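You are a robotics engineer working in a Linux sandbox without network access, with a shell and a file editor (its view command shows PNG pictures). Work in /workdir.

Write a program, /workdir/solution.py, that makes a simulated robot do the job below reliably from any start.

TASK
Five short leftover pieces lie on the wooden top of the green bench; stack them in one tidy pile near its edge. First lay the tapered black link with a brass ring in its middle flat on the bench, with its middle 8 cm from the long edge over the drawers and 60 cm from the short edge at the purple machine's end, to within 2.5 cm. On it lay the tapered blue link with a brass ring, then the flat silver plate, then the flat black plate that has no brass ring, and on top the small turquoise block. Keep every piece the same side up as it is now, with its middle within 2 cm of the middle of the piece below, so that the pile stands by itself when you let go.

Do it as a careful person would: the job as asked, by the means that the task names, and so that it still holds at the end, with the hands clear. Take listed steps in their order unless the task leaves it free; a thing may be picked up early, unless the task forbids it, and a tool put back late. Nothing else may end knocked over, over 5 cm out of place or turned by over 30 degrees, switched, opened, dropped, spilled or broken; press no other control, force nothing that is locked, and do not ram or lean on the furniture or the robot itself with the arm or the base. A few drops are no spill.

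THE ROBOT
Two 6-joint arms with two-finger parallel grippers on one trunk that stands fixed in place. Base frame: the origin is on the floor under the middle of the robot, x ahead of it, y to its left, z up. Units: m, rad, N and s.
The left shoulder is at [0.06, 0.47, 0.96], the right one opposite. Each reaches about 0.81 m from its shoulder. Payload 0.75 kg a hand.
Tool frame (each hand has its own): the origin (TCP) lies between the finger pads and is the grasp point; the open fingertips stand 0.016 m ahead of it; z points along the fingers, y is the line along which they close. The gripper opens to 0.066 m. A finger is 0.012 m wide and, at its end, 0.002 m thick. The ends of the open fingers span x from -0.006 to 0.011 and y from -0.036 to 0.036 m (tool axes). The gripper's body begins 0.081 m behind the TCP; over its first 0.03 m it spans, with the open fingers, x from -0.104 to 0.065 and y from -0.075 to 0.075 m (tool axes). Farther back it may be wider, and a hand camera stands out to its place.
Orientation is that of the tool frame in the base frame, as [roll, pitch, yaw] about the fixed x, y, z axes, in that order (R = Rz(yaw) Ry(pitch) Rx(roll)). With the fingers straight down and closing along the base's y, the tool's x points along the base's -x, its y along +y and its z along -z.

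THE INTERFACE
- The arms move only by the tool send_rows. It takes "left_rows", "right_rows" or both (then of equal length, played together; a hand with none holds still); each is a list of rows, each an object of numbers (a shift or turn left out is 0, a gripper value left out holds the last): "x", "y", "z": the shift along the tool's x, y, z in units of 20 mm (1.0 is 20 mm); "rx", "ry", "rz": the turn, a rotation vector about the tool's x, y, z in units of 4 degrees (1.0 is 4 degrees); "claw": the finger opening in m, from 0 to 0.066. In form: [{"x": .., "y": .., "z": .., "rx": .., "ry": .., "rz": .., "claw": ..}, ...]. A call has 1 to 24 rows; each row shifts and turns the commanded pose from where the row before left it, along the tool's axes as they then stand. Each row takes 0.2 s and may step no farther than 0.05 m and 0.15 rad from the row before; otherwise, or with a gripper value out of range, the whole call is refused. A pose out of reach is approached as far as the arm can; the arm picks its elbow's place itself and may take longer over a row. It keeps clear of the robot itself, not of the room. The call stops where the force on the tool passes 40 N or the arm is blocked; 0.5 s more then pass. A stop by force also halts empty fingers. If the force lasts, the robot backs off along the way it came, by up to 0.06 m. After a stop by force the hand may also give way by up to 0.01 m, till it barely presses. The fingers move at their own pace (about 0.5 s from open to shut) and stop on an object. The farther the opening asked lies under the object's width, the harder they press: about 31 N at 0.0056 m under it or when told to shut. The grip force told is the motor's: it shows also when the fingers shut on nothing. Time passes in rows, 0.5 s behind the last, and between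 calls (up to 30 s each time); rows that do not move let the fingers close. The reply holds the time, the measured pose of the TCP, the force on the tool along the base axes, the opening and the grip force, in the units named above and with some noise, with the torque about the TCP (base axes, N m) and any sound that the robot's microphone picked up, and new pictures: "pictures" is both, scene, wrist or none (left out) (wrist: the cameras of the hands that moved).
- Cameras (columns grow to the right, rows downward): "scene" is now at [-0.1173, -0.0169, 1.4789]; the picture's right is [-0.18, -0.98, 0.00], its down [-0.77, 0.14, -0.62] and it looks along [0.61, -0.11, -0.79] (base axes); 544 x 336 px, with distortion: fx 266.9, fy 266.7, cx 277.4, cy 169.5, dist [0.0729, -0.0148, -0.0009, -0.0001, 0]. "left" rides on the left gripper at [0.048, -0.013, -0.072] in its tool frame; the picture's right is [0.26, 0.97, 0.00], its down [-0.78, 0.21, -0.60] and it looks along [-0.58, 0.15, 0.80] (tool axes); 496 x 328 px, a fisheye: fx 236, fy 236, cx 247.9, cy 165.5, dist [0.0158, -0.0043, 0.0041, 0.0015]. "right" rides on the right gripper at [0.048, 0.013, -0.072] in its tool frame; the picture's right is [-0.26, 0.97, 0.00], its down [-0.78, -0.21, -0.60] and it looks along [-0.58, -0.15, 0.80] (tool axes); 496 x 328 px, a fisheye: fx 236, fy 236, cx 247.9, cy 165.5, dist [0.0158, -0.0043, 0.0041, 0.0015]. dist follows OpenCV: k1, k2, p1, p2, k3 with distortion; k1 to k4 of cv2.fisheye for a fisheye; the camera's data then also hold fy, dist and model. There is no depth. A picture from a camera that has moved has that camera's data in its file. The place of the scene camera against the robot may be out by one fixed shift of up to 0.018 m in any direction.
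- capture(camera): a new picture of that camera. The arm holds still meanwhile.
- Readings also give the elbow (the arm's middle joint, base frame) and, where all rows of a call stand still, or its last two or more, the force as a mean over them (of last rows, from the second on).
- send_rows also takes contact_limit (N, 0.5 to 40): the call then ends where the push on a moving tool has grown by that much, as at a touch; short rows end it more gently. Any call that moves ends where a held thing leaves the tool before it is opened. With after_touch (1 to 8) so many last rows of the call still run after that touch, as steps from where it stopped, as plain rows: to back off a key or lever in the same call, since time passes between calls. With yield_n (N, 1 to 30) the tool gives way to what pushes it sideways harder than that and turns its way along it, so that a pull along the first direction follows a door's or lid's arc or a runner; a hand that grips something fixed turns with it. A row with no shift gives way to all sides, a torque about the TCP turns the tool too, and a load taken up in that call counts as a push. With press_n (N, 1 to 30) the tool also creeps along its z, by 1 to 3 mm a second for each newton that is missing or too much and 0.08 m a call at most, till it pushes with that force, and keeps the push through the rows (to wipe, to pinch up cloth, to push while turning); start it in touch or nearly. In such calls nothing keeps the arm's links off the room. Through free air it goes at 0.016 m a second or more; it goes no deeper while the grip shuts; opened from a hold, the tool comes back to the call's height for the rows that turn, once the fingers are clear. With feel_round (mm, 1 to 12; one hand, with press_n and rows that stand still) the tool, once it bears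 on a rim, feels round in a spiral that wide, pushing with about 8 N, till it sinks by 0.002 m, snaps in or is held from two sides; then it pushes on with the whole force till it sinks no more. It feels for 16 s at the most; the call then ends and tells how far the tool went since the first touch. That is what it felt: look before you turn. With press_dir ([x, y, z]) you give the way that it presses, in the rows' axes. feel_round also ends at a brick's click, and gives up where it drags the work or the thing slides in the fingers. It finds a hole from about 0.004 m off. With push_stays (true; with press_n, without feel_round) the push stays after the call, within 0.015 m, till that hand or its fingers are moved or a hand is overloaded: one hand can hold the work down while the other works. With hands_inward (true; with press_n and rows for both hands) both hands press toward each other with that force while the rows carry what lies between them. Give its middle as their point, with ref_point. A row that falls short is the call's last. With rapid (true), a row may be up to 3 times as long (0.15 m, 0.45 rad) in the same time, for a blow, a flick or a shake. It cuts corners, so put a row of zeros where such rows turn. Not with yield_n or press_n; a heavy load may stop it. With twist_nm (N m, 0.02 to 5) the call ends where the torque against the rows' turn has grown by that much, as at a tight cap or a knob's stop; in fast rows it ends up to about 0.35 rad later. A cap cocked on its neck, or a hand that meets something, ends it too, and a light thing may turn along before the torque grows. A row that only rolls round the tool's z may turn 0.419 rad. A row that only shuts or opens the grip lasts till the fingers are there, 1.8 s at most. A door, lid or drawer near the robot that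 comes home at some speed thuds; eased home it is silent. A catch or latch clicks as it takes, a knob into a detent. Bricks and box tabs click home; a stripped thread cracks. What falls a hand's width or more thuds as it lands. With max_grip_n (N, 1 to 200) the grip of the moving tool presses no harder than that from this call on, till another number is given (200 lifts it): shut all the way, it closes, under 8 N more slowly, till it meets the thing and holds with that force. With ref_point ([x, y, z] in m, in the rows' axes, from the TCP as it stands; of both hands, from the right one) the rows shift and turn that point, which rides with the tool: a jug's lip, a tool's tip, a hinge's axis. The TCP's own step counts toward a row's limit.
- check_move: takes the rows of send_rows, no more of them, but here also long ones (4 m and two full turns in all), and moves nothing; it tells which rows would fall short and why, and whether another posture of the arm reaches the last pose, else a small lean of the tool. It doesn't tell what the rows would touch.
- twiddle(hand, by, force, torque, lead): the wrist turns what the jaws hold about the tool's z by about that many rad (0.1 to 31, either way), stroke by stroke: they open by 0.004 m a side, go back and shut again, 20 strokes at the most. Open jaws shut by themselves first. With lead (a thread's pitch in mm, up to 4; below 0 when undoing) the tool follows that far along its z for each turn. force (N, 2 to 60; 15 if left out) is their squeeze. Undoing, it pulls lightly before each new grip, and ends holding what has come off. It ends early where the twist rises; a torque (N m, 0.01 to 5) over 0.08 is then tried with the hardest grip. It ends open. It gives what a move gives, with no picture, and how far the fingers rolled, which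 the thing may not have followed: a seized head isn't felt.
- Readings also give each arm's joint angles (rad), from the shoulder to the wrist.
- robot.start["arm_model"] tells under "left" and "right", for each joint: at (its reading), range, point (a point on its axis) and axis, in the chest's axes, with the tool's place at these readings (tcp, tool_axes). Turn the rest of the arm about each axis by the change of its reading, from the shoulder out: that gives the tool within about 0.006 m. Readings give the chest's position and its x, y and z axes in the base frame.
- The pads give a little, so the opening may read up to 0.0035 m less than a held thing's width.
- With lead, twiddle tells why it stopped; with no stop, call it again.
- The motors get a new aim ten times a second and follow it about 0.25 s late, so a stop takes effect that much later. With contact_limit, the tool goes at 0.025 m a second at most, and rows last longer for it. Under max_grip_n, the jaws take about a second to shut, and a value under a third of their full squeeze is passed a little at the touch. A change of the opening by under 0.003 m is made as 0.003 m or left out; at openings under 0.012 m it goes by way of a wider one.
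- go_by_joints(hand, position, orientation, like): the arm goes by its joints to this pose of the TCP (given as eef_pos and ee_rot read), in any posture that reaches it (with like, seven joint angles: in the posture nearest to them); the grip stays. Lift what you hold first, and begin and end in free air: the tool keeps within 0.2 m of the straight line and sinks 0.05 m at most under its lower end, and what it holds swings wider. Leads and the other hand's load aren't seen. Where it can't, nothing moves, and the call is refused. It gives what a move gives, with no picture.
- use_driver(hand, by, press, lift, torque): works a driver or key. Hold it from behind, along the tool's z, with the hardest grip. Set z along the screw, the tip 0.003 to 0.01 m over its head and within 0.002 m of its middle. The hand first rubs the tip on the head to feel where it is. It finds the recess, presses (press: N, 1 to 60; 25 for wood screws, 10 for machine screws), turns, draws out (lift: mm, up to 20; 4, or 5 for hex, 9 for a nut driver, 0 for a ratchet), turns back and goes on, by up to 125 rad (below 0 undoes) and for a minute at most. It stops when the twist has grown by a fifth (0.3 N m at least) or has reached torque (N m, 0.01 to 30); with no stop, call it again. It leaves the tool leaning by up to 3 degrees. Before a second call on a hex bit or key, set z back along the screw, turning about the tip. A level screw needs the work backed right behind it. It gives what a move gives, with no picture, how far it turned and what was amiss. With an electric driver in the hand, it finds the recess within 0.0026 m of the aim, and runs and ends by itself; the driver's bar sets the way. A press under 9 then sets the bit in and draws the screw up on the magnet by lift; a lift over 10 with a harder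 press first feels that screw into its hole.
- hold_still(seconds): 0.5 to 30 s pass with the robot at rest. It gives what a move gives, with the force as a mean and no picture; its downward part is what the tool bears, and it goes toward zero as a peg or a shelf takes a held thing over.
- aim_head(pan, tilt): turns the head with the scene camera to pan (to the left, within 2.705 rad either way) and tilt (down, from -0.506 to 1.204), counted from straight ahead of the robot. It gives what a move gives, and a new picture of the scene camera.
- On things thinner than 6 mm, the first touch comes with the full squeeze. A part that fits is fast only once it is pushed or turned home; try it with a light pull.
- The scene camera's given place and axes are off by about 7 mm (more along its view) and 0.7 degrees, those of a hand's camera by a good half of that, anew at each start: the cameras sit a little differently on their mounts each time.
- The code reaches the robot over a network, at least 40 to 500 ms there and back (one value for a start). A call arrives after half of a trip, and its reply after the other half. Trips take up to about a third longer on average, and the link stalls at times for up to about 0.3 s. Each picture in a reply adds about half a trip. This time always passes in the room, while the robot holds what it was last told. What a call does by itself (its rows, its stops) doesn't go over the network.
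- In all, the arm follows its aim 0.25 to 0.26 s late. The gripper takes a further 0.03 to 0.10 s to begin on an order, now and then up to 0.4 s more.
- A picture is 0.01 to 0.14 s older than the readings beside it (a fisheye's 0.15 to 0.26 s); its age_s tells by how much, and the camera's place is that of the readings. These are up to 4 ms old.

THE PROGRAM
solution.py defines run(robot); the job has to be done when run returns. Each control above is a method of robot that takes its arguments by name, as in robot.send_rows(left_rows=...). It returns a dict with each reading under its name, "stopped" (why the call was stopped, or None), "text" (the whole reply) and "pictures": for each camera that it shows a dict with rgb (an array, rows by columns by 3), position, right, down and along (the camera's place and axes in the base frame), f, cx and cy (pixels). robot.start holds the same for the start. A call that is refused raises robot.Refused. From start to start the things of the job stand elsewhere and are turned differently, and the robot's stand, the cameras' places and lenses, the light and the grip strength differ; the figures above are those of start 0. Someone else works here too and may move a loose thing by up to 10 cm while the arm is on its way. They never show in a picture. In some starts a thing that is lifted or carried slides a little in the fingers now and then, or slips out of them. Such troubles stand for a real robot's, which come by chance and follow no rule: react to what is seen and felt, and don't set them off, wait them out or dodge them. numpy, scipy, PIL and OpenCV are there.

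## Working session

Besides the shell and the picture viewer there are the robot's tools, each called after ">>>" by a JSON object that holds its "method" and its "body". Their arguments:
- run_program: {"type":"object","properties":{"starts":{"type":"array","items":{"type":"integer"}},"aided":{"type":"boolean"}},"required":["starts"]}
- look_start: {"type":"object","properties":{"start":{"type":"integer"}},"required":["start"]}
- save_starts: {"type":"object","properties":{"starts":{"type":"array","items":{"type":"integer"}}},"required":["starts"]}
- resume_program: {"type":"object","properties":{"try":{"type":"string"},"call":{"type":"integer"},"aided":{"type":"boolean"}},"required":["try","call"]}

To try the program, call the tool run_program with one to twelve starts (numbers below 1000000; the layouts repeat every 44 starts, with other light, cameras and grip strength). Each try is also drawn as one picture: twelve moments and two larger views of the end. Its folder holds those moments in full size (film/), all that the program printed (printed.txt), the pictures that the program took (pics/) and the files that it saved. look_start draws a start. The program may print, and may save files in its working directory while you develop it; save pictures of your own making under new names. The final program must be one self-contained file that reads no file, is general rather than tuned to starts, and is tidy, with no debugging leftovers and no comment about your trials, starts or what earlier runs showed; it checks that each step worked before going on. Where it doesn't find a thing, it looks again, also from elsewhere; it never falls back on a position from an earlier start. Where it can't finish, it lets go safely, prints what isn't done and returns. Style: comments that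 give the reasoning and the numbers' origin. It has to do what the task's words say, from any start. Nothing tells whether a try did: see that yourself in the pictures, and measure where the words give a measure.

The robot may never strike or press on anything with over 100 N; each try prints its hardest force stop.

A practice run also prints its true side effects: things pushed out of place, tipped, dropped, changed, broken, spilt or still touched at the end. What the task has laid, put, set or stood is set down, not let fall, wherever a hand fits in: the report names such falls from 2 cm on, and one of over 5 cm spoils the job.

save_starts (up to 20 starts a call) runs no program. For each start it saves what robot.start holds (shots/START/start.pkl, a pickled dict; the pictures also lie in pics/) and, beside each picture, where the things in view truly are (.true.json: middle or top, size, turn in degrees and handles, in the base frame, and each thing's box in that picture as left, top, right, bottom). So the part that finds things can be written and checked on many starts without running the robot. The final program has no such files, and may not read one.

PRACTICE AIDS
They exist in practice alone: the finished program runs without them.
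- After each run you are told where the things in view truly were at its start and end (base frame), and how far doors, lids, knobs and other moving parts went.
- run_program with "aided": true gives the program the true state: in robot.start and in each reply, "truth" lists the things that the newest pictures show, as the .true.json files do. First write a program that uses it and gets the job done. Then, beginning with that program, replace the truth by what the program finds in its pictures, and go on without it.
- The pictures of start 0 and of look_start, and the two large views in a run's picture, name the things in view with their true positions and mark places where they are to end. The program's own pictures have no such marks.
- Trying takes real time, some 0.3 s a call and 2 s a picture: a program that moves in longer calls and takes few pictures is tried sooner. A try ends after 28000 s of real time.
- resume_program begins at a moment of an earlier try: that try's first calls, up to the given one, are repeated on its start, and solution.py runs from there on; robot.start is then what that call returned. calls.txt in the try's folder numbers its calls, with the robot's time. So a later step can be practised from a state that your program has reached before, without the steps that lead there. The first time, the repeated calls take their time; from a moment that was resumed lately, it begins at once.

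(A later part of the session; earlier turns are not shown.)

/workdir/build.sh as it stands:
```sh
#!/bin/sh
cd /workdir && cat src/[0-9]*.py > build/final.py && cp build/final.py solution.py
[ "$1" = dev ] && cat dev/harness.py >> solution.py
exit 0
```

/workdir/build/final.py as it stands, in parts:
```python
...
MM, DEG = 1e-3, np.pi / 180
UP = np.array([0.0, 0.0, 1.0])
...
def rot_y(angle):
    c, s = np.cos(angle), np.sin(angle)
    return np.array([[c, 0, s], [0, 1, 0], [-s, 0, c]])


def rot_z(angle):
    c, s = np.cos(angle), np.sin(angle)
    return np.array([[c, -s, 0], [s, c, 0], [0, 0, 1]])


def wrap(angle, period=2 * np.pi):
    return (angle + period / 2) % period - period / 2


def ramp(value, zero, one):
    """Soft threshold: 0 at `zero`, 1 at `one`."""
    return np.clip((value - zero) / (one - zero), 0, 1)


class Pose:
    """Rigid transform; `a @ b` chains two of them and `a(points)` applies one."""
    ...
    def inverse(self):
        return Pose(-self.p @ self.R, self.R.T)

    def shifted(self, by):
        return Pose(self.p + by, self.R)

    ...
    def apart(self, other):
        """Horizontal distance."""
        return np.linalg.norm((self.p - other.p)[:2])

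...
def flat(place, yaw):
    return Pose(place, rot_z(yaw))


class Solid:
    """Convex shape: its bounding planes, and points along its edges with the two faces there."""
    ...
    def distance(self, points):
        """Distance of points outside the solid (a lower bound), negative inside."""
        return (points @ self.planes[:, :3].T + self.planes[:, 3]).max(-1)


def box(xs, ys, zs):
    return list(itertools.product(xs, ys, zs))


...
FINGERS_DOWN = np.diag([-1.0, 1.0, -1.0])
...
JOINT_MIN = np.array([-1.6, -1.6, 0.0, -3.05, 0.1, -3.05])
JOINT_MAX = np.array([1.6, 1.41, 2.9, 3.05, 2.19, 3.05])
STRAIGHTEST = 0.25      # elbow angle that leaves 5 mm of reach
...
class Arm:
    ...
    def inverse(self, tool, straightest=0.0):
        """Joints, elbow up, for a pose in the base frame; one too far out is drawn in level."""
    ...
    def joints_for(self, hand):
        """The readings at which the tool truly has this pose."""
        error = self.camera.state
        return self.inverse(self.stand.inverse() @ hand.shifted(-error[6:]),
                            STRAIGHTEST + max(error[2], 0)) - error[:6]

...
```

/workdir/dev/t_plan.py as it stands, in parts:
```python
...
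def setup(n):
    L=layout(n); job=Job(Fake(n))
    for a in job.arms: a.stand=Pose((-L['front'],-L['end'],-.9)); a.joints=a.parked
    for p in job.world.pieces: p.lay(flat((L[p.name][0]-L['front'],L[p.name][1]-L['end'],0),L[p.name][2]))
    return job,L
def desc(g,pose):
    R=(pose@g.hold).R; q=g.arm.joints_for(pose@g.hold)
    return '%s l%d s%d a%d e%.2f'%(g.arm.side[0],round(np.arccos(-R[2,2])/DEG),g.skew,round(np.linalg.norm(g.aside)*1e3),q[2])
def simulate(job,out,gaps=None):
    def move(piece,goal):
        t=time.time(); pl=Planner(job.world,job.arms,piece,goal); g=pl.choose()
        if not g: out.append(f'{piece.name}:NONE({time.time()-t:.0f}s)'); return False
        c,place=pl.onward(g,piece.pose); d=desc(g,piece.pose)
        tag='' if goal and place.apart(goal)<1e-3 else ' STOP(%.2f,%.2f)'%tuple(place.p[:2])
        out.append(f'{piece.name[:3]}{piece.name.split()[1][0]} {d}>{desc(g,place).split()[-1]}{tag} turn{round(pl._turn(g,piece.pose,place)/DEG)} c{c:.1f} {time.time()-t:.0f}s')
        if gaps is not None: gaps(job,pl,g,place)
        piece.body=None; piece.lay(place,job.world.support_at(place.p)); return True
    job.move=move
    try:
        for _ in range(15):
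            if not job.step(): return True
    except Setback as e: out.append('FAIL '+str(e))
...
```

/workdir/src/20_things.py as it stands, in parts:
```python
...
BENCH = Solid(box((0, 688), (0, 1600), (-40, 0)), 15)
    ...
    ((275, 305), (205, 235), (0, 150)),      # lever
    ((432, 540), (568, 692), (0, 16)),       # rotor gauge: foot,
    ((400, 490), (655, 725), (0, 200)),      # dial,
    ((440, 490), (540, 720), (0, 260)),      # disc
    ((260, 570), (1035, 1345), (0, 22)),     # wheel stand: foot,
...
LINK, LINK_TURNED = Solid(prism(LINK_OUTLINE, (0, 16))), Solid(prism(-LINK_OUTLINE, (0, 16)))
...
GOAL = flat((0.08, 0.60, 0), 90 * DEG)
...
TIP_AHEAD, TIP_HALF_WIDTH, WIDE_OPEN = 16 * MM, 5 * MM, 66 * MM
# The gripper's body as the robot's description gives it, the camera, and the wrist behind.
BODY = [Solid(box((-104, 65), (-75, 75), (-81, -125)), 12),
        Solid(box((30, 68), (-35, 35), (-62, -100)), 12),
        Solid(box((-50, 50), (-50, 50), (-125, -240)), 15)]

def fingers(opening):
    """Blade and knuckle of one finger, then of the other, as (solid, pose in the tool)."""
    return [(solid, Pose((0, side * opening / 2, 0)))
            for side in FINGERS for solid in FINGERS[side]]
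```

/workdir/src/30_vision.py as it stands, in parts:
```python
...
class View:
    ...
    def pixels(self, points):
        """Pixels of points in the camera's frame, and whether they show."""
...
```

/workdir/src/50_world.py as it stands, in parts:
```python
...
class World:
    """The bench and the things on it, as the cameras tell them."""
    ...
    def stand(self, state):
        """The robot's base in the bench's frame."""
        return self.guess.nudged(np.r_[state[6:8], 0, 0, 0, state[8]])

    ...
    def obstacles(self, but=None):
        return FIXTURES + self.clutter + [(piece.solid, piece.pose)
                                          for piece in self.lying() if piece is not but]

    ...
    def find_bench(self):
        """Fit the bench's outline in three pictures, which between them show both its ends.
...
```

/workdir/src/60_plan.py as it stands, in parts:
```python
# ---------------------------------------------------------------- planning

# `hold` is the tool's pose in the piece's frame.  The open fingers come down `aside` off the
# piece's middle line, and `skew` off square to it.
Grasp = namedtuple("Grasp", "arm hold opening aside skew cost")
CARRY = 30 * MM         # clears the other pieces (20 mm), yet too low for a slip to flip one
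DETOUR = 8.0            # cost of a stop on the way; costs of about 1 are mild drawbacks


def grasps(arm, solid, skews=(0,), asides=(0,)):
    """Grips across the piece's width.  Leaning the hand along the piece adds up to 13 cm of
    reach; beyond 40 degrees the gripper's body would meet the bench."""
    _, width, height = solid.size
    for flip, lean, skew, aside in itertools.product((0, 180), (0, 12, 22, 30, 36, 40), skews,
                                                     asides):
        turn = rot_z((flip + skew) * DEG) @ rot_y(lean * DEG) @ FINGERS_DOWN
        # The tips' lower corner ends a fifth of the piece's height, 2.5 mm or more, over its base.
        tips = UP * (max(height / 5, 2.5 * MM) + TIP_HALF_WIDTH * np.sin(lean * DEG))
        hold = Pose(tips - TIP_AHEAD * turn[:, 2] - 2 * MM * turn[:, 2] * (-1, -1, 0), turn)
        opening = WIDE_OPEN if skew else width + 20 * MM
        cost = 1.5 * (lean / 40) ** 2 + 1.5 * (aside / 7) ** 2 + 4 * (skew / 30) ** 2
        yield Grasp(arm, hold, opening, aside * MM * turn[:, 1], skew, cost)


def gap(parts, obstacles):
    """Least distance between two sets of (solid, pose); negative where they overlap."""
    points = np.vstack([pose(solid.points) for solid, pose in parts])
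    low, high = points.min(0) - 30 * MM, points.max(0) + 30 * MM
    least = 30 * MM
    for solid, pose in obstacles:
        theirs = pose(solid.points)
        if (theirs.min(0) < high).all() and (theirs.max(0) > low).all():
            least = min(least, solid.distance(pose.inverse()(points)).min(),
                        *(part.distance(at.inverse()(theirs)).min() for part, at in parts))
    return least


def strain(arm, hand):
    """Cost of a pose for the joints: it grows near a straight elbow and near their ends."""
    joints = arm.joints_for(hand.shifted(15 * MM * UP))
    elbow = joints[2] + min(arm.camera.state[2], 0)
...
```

View /workdir/pics/a.png

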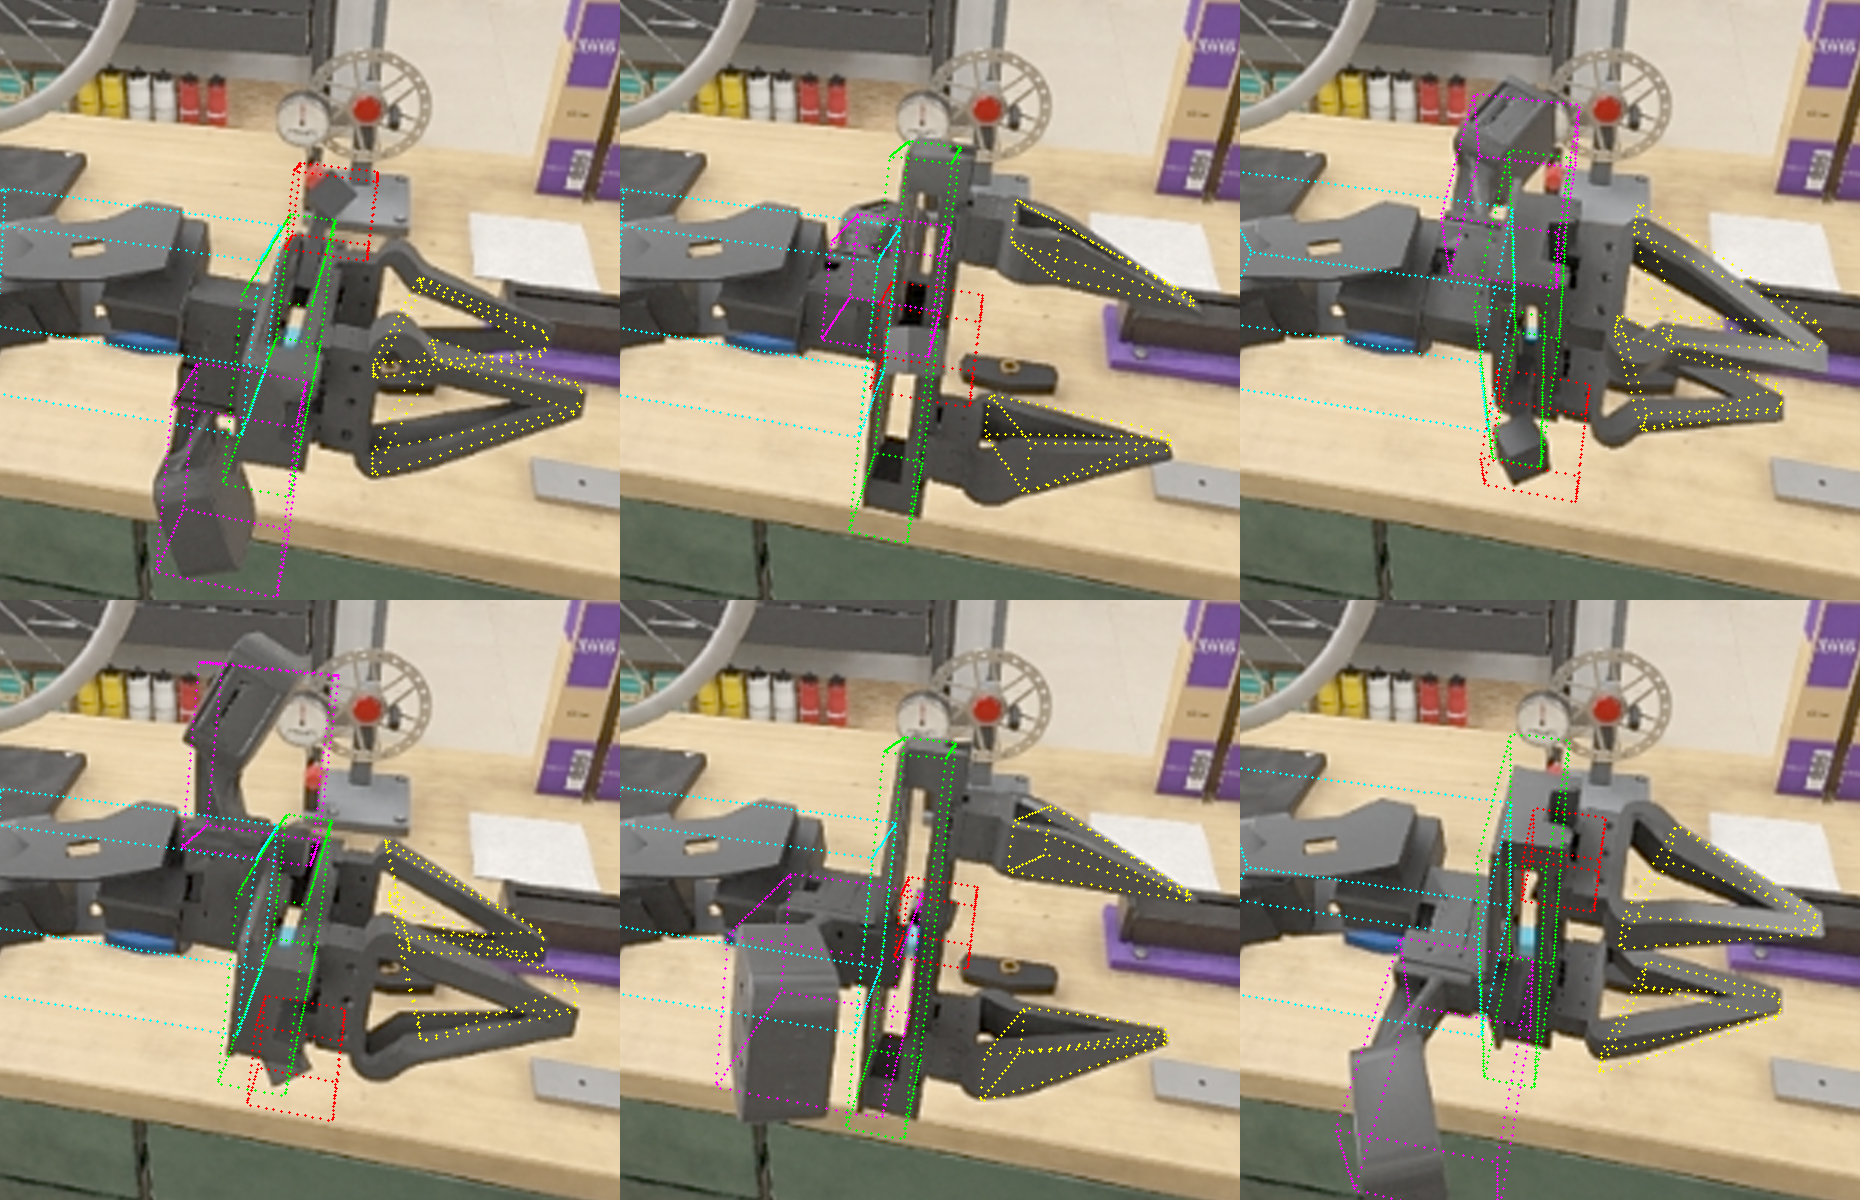

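```bash
cd /workdir
python3 - <<'E'
import sys; sys.path.insert(0,'dev'); from ed import *
cut('20_things.py','''# The gripper's body as''','''

def fingers''','''BODY = [Solid(box(*span), 10) for span in (
    ((-33, 33), (-75, 75), (-81, -104)),     # the fingers' rail
    ((-38, 38), (-38, 38), (-104, -240)),    # motor and wrist
    ((-108, -33), (-25, 25), (-90, -137)),   # the housing on its bracket
    ((33, 65), (-26, 26), (-68, -98)),       # the hand's camera
)]
''')
open('src/60_plan.py','w').write('''# ---------------------------------------------------------------- planning

# `hold` is the tool's pose in the piece's frame.  The open fingers come down `aside` off the
# piece's middle line, and `skew` degrees off square to it.
Grasp = namedtuple("Grasp", "arm hold opening aside skew cost")
CARRY = 30 * MM         # clears the other pieces (20 mm), yet too low for a slip to flip one
DETOUR = 8.0            # cost of a stop on the way; costs of about 1 are mild drawbacks


def grasps(arm, solid, skews=(0,), asides=(0,)):
    """Grips across the piece's width.

    Leaning the hand along the piece adds up to 13 cm of reach; beyond 40 degrees the gripper's
    body would meet the bench.  A positive lean raises the camera, which then sees better.
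    """
    _, width, height = solid.size
    leans = (-40, -35, -30, -22, -12, 0, 12, 22, 30, 35, 40)
    for flip, lean, skew, aside in itertools.product((0, 180), leans, skews, asides):
        turn = rot_z((flip + skew) * DEG) @ rot_y(lean * DEG) @ FINGERS_DOWN
        # The tips' lower corner ends a fifth of the piece's height, 2.5 mm or more, over its base.
        low = max(height / 5, 2.5 * MM) + TIP_HALF_WIDTH * abs(np.sin(lean * DEG))
        # The stretch of the pads that lies beside the piece is centred on it.
        pad = (height - low) / 2 / np.cos(lean * DEG)
        hold = Pose(UP * (height + low) / 2 - (TIP_AHEAD - pad) * turn[:, 2], turn)
        opening = WIDE_OPEN if skew else width + 20 * MM
        cost = (1.5 if lean > 0 else 2.5) * (lean / 40) ** 2 + 4 * (skew / 30) ** 2
        yield Grasp(arm, hold, opening, aside * MM * turn[:, 1], skew, cost + abs(aside) / 20)


def gap(parts, obstacles):
    """Least distance between two sets of (solid, pose), up to 3 cm; negative if they overlap."""
    points = np.vstack([pose(solid.points) for solid, pose in parts])
    least = 30 * MM
    low, high = points.min(0) - least, points.max(0) + least
    for solid, pose in obstacles:
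        corners = pose(solid.corners)
        if (corners.min(0) < high).all() and (corners.max(0) > low).all():
            theirs = pose(solid.points)
            least = min(least, solid.distance(pose.inverse()(points)).min(),
                        *(part.distance(at.inverse()(theirs)).min() for part, at in parts))
    return least


def strain(arm, hand):
    """Cost of a pose for the joints: it grows near a straight elbow and near their ends."""
    joints = arm.joints_for(hand.shifted(15 * MM * UP))
    elbow = joints[2] + min(arm.camera.state[2], 0)
    room = np.minimum(joints - JOINT_MIN, JOINT_MAX - joints).min()
    if elbow < STRAIGHTEST + 0.08 or room < 0.08:
        return np.inf
    return 6 * ramp(elbow, 0.8, 0.33) ** 2 + 3 * ramp(room, 0.4, 0.08) ** 2


def cheapest(options, extra):
    """The best (cost, item), where extra(item) adds to the cost and is slow to work out."""
    best = np.inf, None
    for cost, item in sorted(options, key=lambda option: option[0]):
        if cost >= best[0]:
            break
        cost += extra(item)
        if cost < best[0]:
            best = cost, item
    return best


class Planner:
    """Ways to take one piece to a goal: straight there, or by a stop where it is gripped anew.

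    A stop serves to change hands, or to bring in a piece that only a skewed grip can reach.
    Without a goal the piece is only put out of the way.
    """

    def __init__(self, world, arms, piece, goal):
        self.arms, self.piece, self.goal = arms, piece, goal
        self.obstacles = world.obstacles(but=piece)

    def crowding(self, grasp, place, gripping=False):
        """Cost of the open hand's nearness to things.

        The fingers' backs slope, so they may graze what is fixed, but their tips have to pass
        the piece that they go for.
        """
        hand = place @ grasp.hold.shifted(grasp.aside * gripping)
        jaws = [(solid, hand @ pose) for solid, pose in fingers(grasp.opening)]
        body = [(solid, hand) for solid in BODY]
        rooms = np.array([gap(jaws, self.obstacles), gap(jaws, [(self.piece.solid, place)]),
                          gap(body, self.obstacles + [(BENCH, Pose())])])
        tight = ramp(rooms, np.array([10, 9, 16]) * MM, np.array([-5, 1, 2]) * MM)
        return np.inf if tight.max() == 1 else tight ** 2 @ (9, 4, 6)

    @cached_property
    def ends(self):
        """The goal either way round; none if the piece itself has no room there."""
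        above = self.goal.shifted(3 * MM * UP)
        level = [(solid, pose) for solid, pose in self.obstacles
                 if pose(solid.corners)[:, 2].max() > above.p[2]]
        if gap([(self.piece.solid, above)], level) < 3 * MM:
            return []
        return [self.goal, self.goal @ flat((0, 0, 0), np.pi)]

    @cached_property
    def stops(self):
        """Free places on the bench, off the pile's site, with the cost of going on from each."""
        finals = [(grasp.cost + strain(arm, end @ grasp.hold) + self.crowding(grasp, end), grasp)
                  for arm in self.arms for grasp in grasps(arm, self.piece.solid)
                  for end in (self.ends if self.goal else [])]
        finals = [final for final in finals if np.isfinite(final[0])]
        stops = []
        for x, y, yaw in itertools.product((0.08, 0.12, 0.16, 0.22), np.arange(0.3, 1.0, 0.05),
                                           (0, 45, 90, 135)):
            place = flat((x, y, 0), yaw * DEG)
            if gap([(self.piece.solid, place)], self.obstacles + [(LINK, GOAL)]) < 30 * MM:
                continue
            cost = 0.0
            if self.goal:
                cost = cheapest(
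                    [(cost + strain(grasp.arm, place @ grasp.hold), grasp) for cost, grasp in finals],
                    lambda grasp: self.crowding(grasp, place))[0]
            if np.isfinite(cost):
                cost += DETOUR + 4 * place.apart(GOAL)
                stops += [(cost, place), (cost, place @ flat((0, 0, 0), np.pi))]
        return stops

    def _reach(self, grasp, start, places):
        """The best of these (cost, place) for a piece that is held by this grasp at start."""
        def extra(place):
            cost = self.crowding(grasp, place)
            return cost if np.isfinite(cost) and self.route(grasp, start, place) else np.inf

        return cheapest([(cost + strain(grasp.arm, place @ grasp.hold) + 3 * place.apart(start)
                          + 2 * (self._turn(grasp, start, place) / np.pi) ** 2, place)
                         for cost, place in places], extra)

    def onward(self, grasp, start):
        """The cost of the rest of the way, and the next place for the piece."""
        best = np.inf, None
        if self.goal and not grasp.skew:
            best = self._reach(grasp, start, [(0.0, end) for end in self.ends])
        if best[0] > DETOUR:
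            best = min(best, self._reach(grasp, start, self.stops), key=lambda option: option[0])
        return best

    def choose(self):
        """The best grasp on the piece as it lies, or None."""
        start = self.piece.pose
        if self.goal and not self.ends:
            return None

        def extra(grasp):
            cost = self.crowding(grasp, start, gripping=True)
            return cost + self.onward(grasp, start)[0] if np.isfinite(cost) else cost

        options = [grasp for arm in self.arms for grasp in itertools.chain(
            grasps(arm, self.piece.solid, asides=(-7, -4, 0, 4, 7)),
            grasps(arm, self.piece.solid, skews=(-35, -28, -20, -10, 10, 20, 28, 35)))]
        return cheapest([(grasp.cost + strain(grasp.arm, self.grip_pose(grasp)), grasp)
                         for grasp in options], extra)[1]

    def grip_pose(self, grasp):
        return self.piece.pose @ grasp.hold.shifted(grasp.aside)

    @staticmethod
    def _turn(grasp, start, end):
        """The piece's turn between two places, the way round that waist and tool roll can go."""
        change = grasp.arm.joints_for(end @ grasp.hold) - grasp.arm.joints_for(start @ grasp.hold)
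        rolled = change[0] - change[5]
        return rolled + wrap(end.yaw - start.yaw - rolled)

    def route(self, grasp, start, end, over=10 * MM):
        """Tool poses that carry the piece level and low from start to just over end, or None."""
        arm, turn, length = grasp.arm, self._turn(grasp, start, end), end.apart(start)
        shares = np.linspace(0, 1, 2 + int(max(length / 0.02, abs(turn) / 0.1)))
        for low in CARRY + np.arange(3) * 25 * MM:
            # It climbs only on the last 15 cm, to be over a pile by the last 10.
            heights = np.maximum.reduce([
                np.full(len(shares), low),
                (start.p[2] + over) * ramp(shares * length, 0.15, 0.1),
                (end.p[2] + over) * ramp((1 - shares) * length, 0.15, 0.1)])
            hands = [flat((*(start.p + (end.p - start.p) * share)[:2], height),
                          start.yaw + turn * share) @ grasp.hold
                     for share, height in zip(shares, heights)]
            path = np.array([arm.joints_for(hand) for hand in hands])
            if np.abs(np.diff(path, axis=0)).max() > 0.5 or (path < JOINT_MIN).any() \\
                    or (path > JOINT_MAX).any():
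                return None
            if all(self._clear(grasp, arm.hand(joints)) for joints in path[1::2]):
                return hands
        return None

    def _clear(self, grasp, hand):
        """Whether the hand and its load pass here, with the load's middle over the bench."""
        load = hand @ grasp.hold.inverse()
        parts = [(self.piece.solid, load)] + [(solid, hand) for solid in BODY] \\
            + [(solid, hand @ pose) for solid, pose in fingers(self.piece.solid.size[1])]
        return load.p[0] > 0 and gap(parts, self.obstacles) > 5 * MM


''')
E
sed -i 's/return .%s l%d s%d a%d e%.2f.%(g.arm.side\[0\],round(np.arccos(-R\[2,2\])\/DEG)/return "%s l%d s%d a%d e%.2f"%(g.arm.side[0],round(np.arcsin(R[2,0])\/DEG)/; s/range(15)/range(8)/' dev/t_plan.py; ./build.sh
(python3 dev/t_plan.py 0 1 2 3 4 5 6 7 8 9 > /tmp/p1 2>&1 &  python3 dev/t_plan.py 10 11 12 13 14 15 16 17 18 19 > /tmp/p2 2>&1; wait); cat /tmp/p1 /tmp/p2 | sed 's/ s0//g; s/ a0//g; s/ turn0//g; s/ [01]s//g'
```

```text
0 f0.35 e-0.60 blal r l35 e0.62>e1.05 c0.3 | blul l l22 e1.09>e0.76 c0.9 | silp r l22 e1.52>e0.73 c1.0 2s | blap l l22 e0.92>e0.70 turn90 c2.4 3s | turb l l40 e0.73>e1.03 c1.6
1 f0.30 e-0.60 blal r l12 e1.50>e0.82 c0.4 | blul l l12 e1.70>e0.78 c0.7 | silp r l12 a7 e1.29>e0.74 c1.1 10s | blap l l-12 e1.11>e0.71 turn-90 c2.1 3s | turb l l40 a7 e0.31>e1.24 c1.9 3s
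2 f0.30 e-0.55 blal l l0 e0.97>e0.85 c0.2 | blul l l0 e1.43>e0.81 c0.8 | silp r l22 e1.29>e0.67 c1.6 3s | blap l l12 e1.26>e1.00 turn90 c1.6 2s | turb l l30 e0.71>e1.28 c1.7
3 f0.25 e-0.55 blal l l12 e0.91>e1.27 c0.2 | blul l l0 e1.34>e1.02 c0.5 | silp r l22 e2.07>e0.90 c0.8 2s | blap l l0 e1.84>e0.96 turn-90 c1.5 2s | turb l l35 e0.80>e1.51 c1.8
4 f0.30 e-0.55 blal r l22 e0.78>e0.75 c0.6 | blul l l0 e1.42>e0.82 c0.5 | silp r l22 e1.20>e0.67 c1.5 2s | blap l l-12 e0.87>e1.00 turn-90 c1.2 | turb l l22 e0.79>e1.15 c1.6
5 f0.35 e-0.50 blal l l30 e0.86>e1.35 c0.2 | blul l l0 e1.43>e0.85 c0.4 | silp r l-12 a7 e0.60>e0.89 STOP(0.08,0.40) turn45 c11.3 | silp l l-40 e0.80>e1.42 turn-45 c0.7 4s | blap l l0 e1.03>e0.78 turn90 c1.3 | turb l l22 e0.80>e1.13 c1.6
6 f0.35 e-0.50 blal l l12 e0.92>e1.10 c0.3 | blul l l0 a4 e1.24>e0.85 c0.5 4s | silp r l40 a4 e1.15>e0.50 c4.3 3s | blap l l0 e1.59>e0.78 turn90 c1.2 | turb l l40 s20 e0.56>e1.50 STOP(0.16,0.70) c10.3 3s | turb l l12 e1.03>e0.97 c1.6
7 f0.25 e-0.75 blal r l0 e1.39>e1.48 c0.1 | blul r l12 e0.84>e1.60 c0.6 | silp r l0 e1.56>e1.42 c0.4 | blap l l-40 e1.61>e0.65 turn-90 c2.6 5s | turb r l0 e0.88>e1.37 c1.6
8 f0.30 e-0.55 blal l l12 e0.93>e1.09 c0.1 | blul l l22 e0.87>e1.23 c0.4 | silp r l22 e1.24>e0.67 c1.5 2s | blap l l12 e1.69>e1.00 turn90 c1.3 2s | turb l l40 e0.72>e1.42 c1.9
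9 f0.25 e-0.65 blal r l0 e1.05>e1.05 c0.1 | blul l l22 e1.22>e0.93 c0.8 | silp r l0 a7 e1.46>e0.98 c0.7 11s | blap l l-22 e0.92>e0.87 turn-90 c1.1 2s | turb r l-30 a4 e0.48>e1.44 c1.9
10 f0.30 e-0.50 blal l l0 e1.22>e1.11 c0.1 | blul l l0 e1.38>e1.08 c0.8 | silp r l40 e1.58>e0.81 c0.6 2s | blap l l0 e1.70>e1.02 turn90 c1.6 | turb l l40 e0.65>e1.56 c1.8
11 f0.25 e-0.65 blal r l0 e1.53>e1.05 c0.3 | blul l l22 e1.71>e0.93 c0.6 | silp r l0 e1.45>e0.98 c0.4 | blap l l-22 e1.18>e0.87 turn-90 c1.1 2s | turb r l-22 a4 e0.41>e1.32 c1.8
12 f0.35 e-0.55 blal l l12 e0.94>e0.87 c0.4 | blul l l12 e1.48>e0.83 c0.6 | silp r l35 e1.20>e0.74 c0.8 | blap l l-12 e1.24>e0.76 turn-90 c1.7 2s | turb l l22 e1.33>e0.93 c1.9 4s
13 f0.25 e-0.65 blal r l12 e0.85>e1.27 c0.4 | blul l l22 e1.50>e0.93 c0.6 | silp r l0 e1.80>e0.98 c0.8 | blap l l-22 e1.54>e0.87 turn-90 c1.5 3s | turb r l12 e0.52>e1.15 c1.8
14 f0.30 e-0.55 blal l l0 e0.96>e0.85 c0.1 | blul l l0 e1.46>e0.82 c0.4 | silp r l22 e1.17>e0.67 turn-180 c4.0 6s | blap l l12 e1.05>e1.00 turn90 c1.4 2s | turb l l22 e0.77>e1.15 c1.8
15 f0.25 e-0.55 blal l l22 e0.86>e1.42 c0.4 | blul l l0 e1.81>e1.02 c0.5 | silp r l22 e1.87>e0.90 c0.9 2s | blap l l0 e1.07>e0.96 turn90 c1.3 2s | turb l l40 a4 e0.62>e1.58 c1.9 4s
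16 f0.30 e-0.60 blal r l35 e0.82>e1.26 c0.3 | blul l l12 e1.53>e0.78 c0.6 | silp r l12 e1.22>e0.74 c0.7 | blap l l22 e1.19>e0.96 turn90 c1.5 3s | turb l l30 e0.73>e1.08 c2.0
17 f0.25 e-0.75 blal r l0 e1.65>e1.48 c0.2 | blul r l40 e0.80>e1.90 c0.8 3s | silp r l0 e1.38>e1.42 c0.4 | blap l l40 e1.21>e0.65 turn90 c2.5 7s | turb r l-22 e0.78>e1.64 c1.8
18 f0.25 e-0.75 blal r l12 e1.31>e1.32 c0.4 | blul r l22 e0.81>e1.71 c0.6 | silp r l0 e1.88>e1.42 c0.4 | blap l l40 e1.05>e0.65 turn90 c2.5 6s | turb r l22 e0.85>e1.64 c1.7
19 f0.30 e-0.50 blal l l22 e0.73>e1.44 c0.4 | blul l l0 e1.60>e1.08 c0.4 | silp r l40 e1.90>e0.81 c0.8 3s | blap l l0 e1.02>e1.02 turn90 c1.1 | turquoise block:NONE(0s) | FAIL there is no way to bring the turquoise block to the pile
```

```bash
cd /workdir && python3 - <<'E'
import sys; sys.path.insert(0,'dev')
from t_plan import *
job,L=setup(19); p=job.world.pieces[4]; pl=Planner(job.world,job.arms,p,flat((.08,.6,.052),np.pi/2)); print(p.pose.p)
for g in grasps(job.arms[0],BLOCK,skews=(-45,-35,-28,-20,20,28,35,45)):
    s=strain(g.arm,pl.grip_pose(g))
    if np.isfinite(s):
        hand=pl.grip_pose(g); jaws=[(s_,hand@q) for s_,q in fingers(g.opening)]; body=[(s_,hand) for s_ in BODY]
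        print(desc(g,p.pose),round(s,1),np.array([gap(jaws,pl.obstacles),gap(jaws,[(BLOCK,p.pose)]),gap(body,pl.obstacles),gap(body,[(BENCH,Pose())])])*1e3)
for n in range(20):
    job,L=setup(n); print(n,[round(min(np.linalg.norm((a.stand(a.shoulder)-p.pose.p)[:2]) for a in job.arms),3) for p in job.world.pieces], job.world.pieces[4].pose.p[:2]+[L['front'],L['end']])
E
```

```text
[0.36 0.63 0.  ]
l l35 s35 a0 e0.40 6.4 [-2.27  2.13 -3.77 30.  ]
l l35 s45 a0 e0.53 3.0 [ 5.89 -1.78  8.27 30.  ]
l l40 s28 a0 e0.48 4.2 [-5.07  4.55 -7.64 18.99]
l l40 s35 a0 e0.59 1.7 [ 0.33  2.15  0.82 18.99]
l l40 s45 a0 e0.69 0.5 [ 8.72 -1.83  6.79 18.99]
l l-40 s28 a0 e0.48 4.2 [-9.21  6.82 -7.64 29.78]
l l-40 s35 a0 e0.59 1.7 [-4.73  4.21  0.82 29.78]
l l-40 s45 a0 e0.69 0.5 [ 2.86  0.03 13.94 29.78]
l l-35 s35 a0 e0.40 6.4 [-7.38  4.09 -3.77 30.  ]
l l-35 s45 a0 e0.53 3.0 [-0.41  0.98  8.27 30.  ]
0 [np.float64(0.639), np.float64(0.529), np.float64(0.458), np.float64(0.445), np.float64(0.627)] [0.55 0.08]
1 [np.float64(0.451), np.float64(0.4), np.float64(0.477), np.float64(0.532), np.float64(0.65)] [0.6  0.12]
2 [np.float64(0.511), np.float64(0.43), np.float64(0.505), np.float64(0.42), np.float64(0.607)] [0.55 0.11]
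3 [np.float64(0.557), np.float64(0.447), np.float64(0.329), np.float64(0.332), np.float64(0.616)] [0.52 0.06]
4 [np.float64(0.596), np.float64(0.431), np.float64(0.524), np.float64(0.565), np.float64(0.586)] [0.51 0.1 ]
5 [np.float64(0.604), np.float64(0.43), np.float64(0.582), np.float64(0.502), np.float64(0.576)] [0.55 0.17]
6 [np.float64(0.555), np.float64(0.468), np.float64(0.569), np.float64(0.394), np.float64(0.674)] [0.62 0.09]
7 [np.float64(0.437), np.float64(0.489), np.float64(0.401), np.float64(0.508), np.float64(0.524)] [ 0.46 -0.13]
8 [np.float64(0.553), np.float64(0.579), np.float64(0.518), np.float64(0.33), np.float64(0.605)] [0.59 0.19]
9 [np.float64(0.5), np.float64(0.519), np.float64(0.422), np.float64(0.578), np.float64(0.627)] [ 0.57 -0.11]
10 [np.float64(0.47), np.float64(0.439), np.float64(0.506), np.float64(0.368), np.float64(0.627)] [0.58 0.12]
11 [np.float64(0.407), np.float64(0.427), np.float64(0.425), np.float64(0.537), np.float64(0.62)] [ 0.55 -0.08]
12 [np.float64(0.541), np.float64(0.443), np.float64(0.556), np.float64(0.51), np.float64(0.482)] [0.5  0.26]
13 [np.float64(0.559), np.float64(0.472), np.float64(0.341), np.float64(0.478), np.float64(0.589)] [ 0.53 -0.11]
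14 [np.float64(0.513), np.float64(0.422), np.float64(0.449), np.float64(0.46), np.float64(0.576)] [0.56 0.18]
15 [np.float64(0.455), np.float64(0.339), np.float64(0.375), np.float64(0.497), np.float64(0.634)] [0.57 0.1 ]
16 [np.float64(0.625), np.float64(0.438), np.float64(0.502), np.float64(0.407), np.float64(0.59)] [0.58 0.2 ]
17 [np.float64(0.379), np.float64(0.509), np.float64(0.44), np.float64(0.393), np.float64(0.581)] [ 0.54 -0.14]
18 [np.float64(0.432), np.float64(0.595), np.float64(0.32), np.float64(0.416), np.float64(0.579)] [ 0.5 -0.1]
19 [np.float64(0.6), np.float64(0.392), np.float64(0.426), np.float64(0.505), np.float64(0.686)] [0.66 0.13]
```

```bash
cd /workdir && cat > dev/t_h.py <<'E'
import pickle,glob; from dbg import *
class Fake:
    def __init__(s,LOG): s.H=[e['r'] for e in LOG if e['tag']=='head']
    def aim_head(s,pan,tilt): return min(s.H,key=lambda r:abs(r['head pan, tilt'][0]-pan))
B=[Solid(box(*s),5) for s in eval(sys.argv[1])]; C=np.array(eval(sys.argv[2]))*MM; R=int(sys.argv[3]); ims=[]
for s in (0,11,13,17,7,5):
    LOG=pickle.load(open(f'runs/004_start{s}/log.pkl','rb')); w=World(Fake(LOG)); V=w.find_bench(); v=V[0]; w.told=v.told; cam=w.head.pose
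    rgb=w.robot.aim_head(0,0)['pictures']['scene']['rgb']
    z=600/(2*R); c=v.pixels(cam.inverse()(C[None]))[0][0]
    M=np.array([[z,0,300-z*c[0]],[0,z,300-z*c[1]]]); im=cv2.warpAffine(rgb,M,(600,600),flags=cv2.INTER_CUBIC)
    for b,col in zip(B,[(0,255,0),(0,255,255),(255,0,255),(255,0,0),(0,0,255),(255,255,0)]):
        for u in v.pixels(cam.inverse()(b.points))[0]: cv2.circle(im,tuple(((u-c)*z+300).round().astype(int).tolist()),1,col,-1)
    ims.append(im)
cv2.imwrite('pics/a.png',np.vstack([np.hstack(ims[:3]),np.hstack(ims[3:])])[...,::-1])
E
python3 dev/t_h.py "[((432,540),(568,692),(0,16)),((402,470),(660,690),(80,110)),((412,450),(655,735),(130,210)),((440,490),(540,720),(0,260))]" "(450,650,110)" 45
```

```text
(no output)
```

View /workdir/pics/a.png

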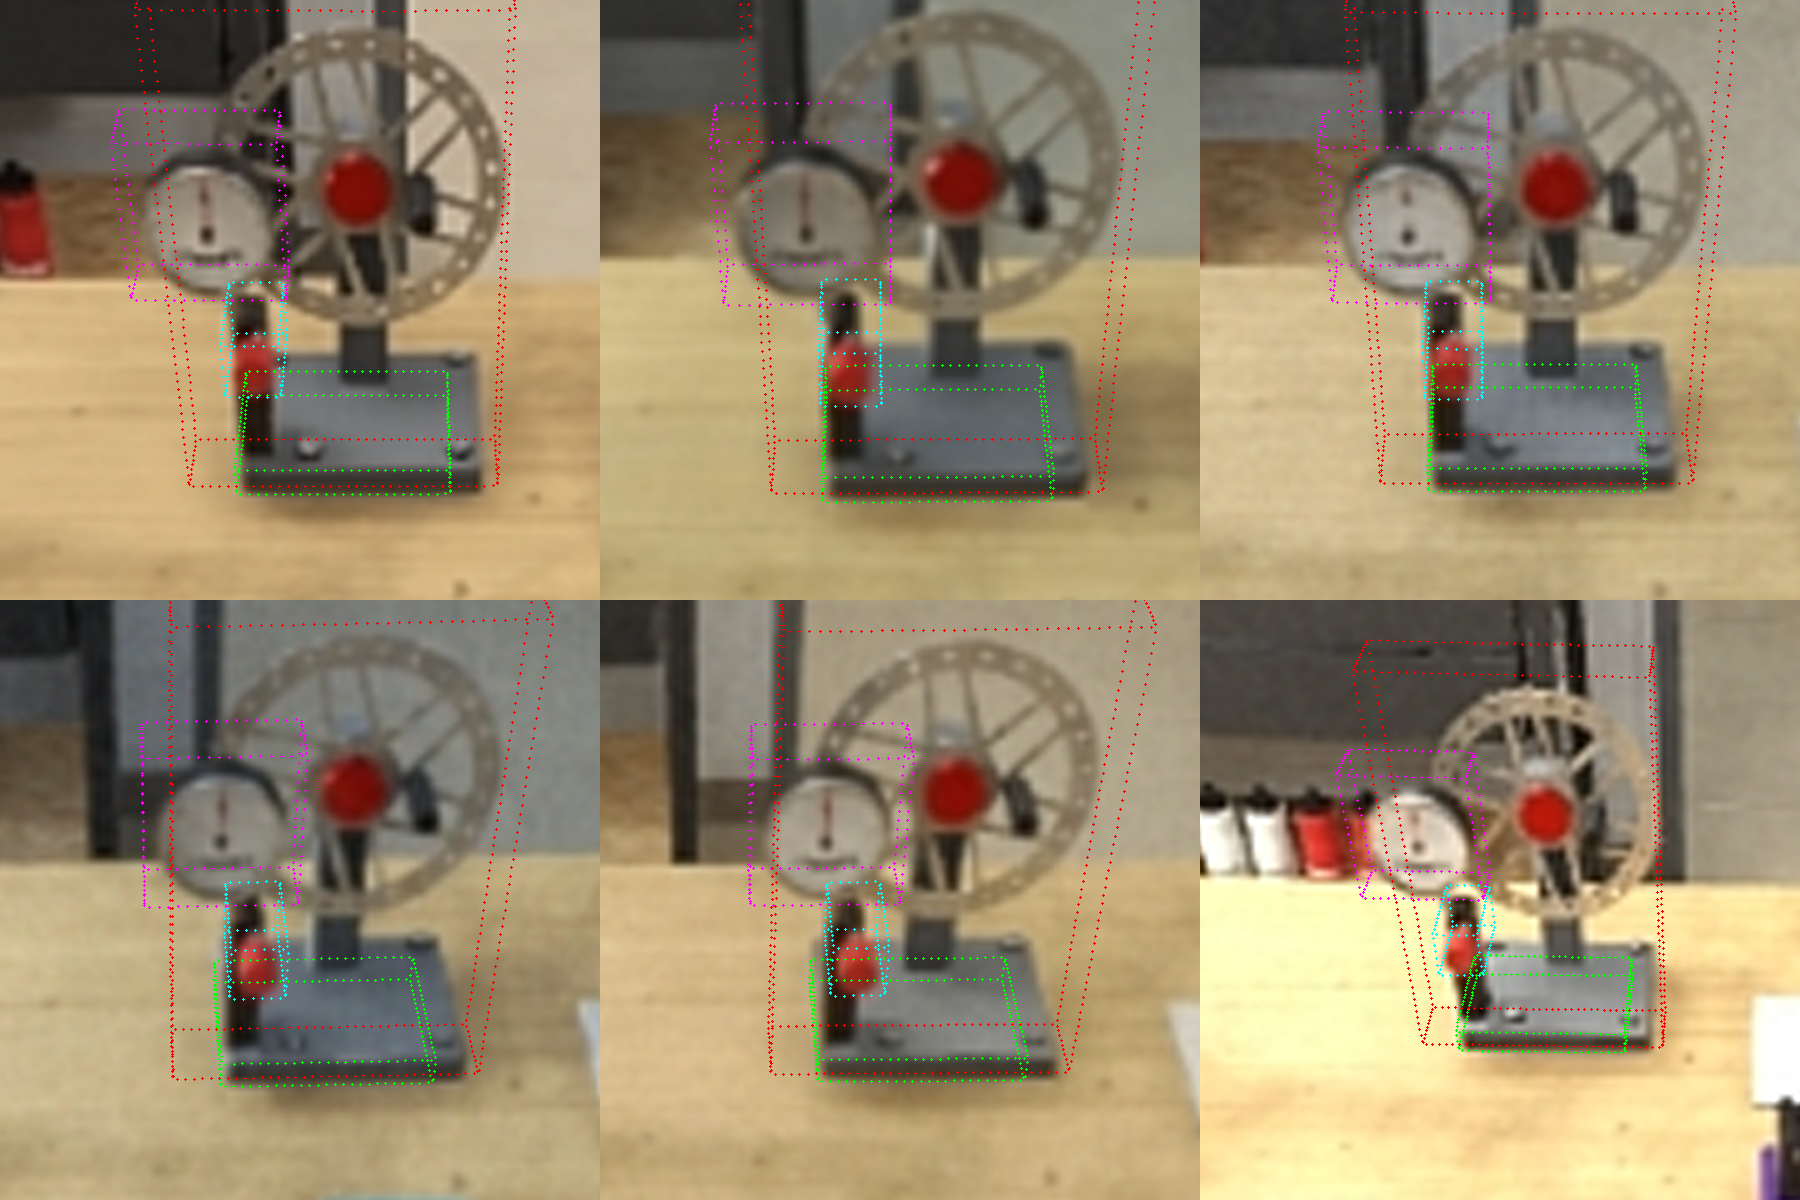

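```bash
cd /workdir && python3 - <<'E'
import sys; sys.path.insert(0,'dev'); from ed import *
cut('20_things.py','''    ((432, 540), (568''','''    ((440, 490)''','''    ((435, 555), (548, 692), (0, 16)),       # rotor gauge: foot,
    ((402, 470), (662, 688), (82, 108)),     # feeler,
    ((412, 450), (658, 732), (135, 205)),    # dial,
''')
sub('60_plan.py','leans = (-40, -35,','leans = (-45, -40, -35,')
sub('60_plan.py','skews=(-35, -28, -20, -10, 10, 20, 28, 35)','skews=(-40, -34, -27, -20, -10, 10, 20, 27, 34, 40)')
E
./build.sh; python3 dev/t_h.py "[((215,305),(70,470),(0,12)),((240,280),(150,462),(0,68)),((215,305),(20,245),(0,85)),((220,305),(20,150),(0,125)),((275,305),(205,235),(0,150))]" "(250,300,40)" 75
```

```text
(no output)
```

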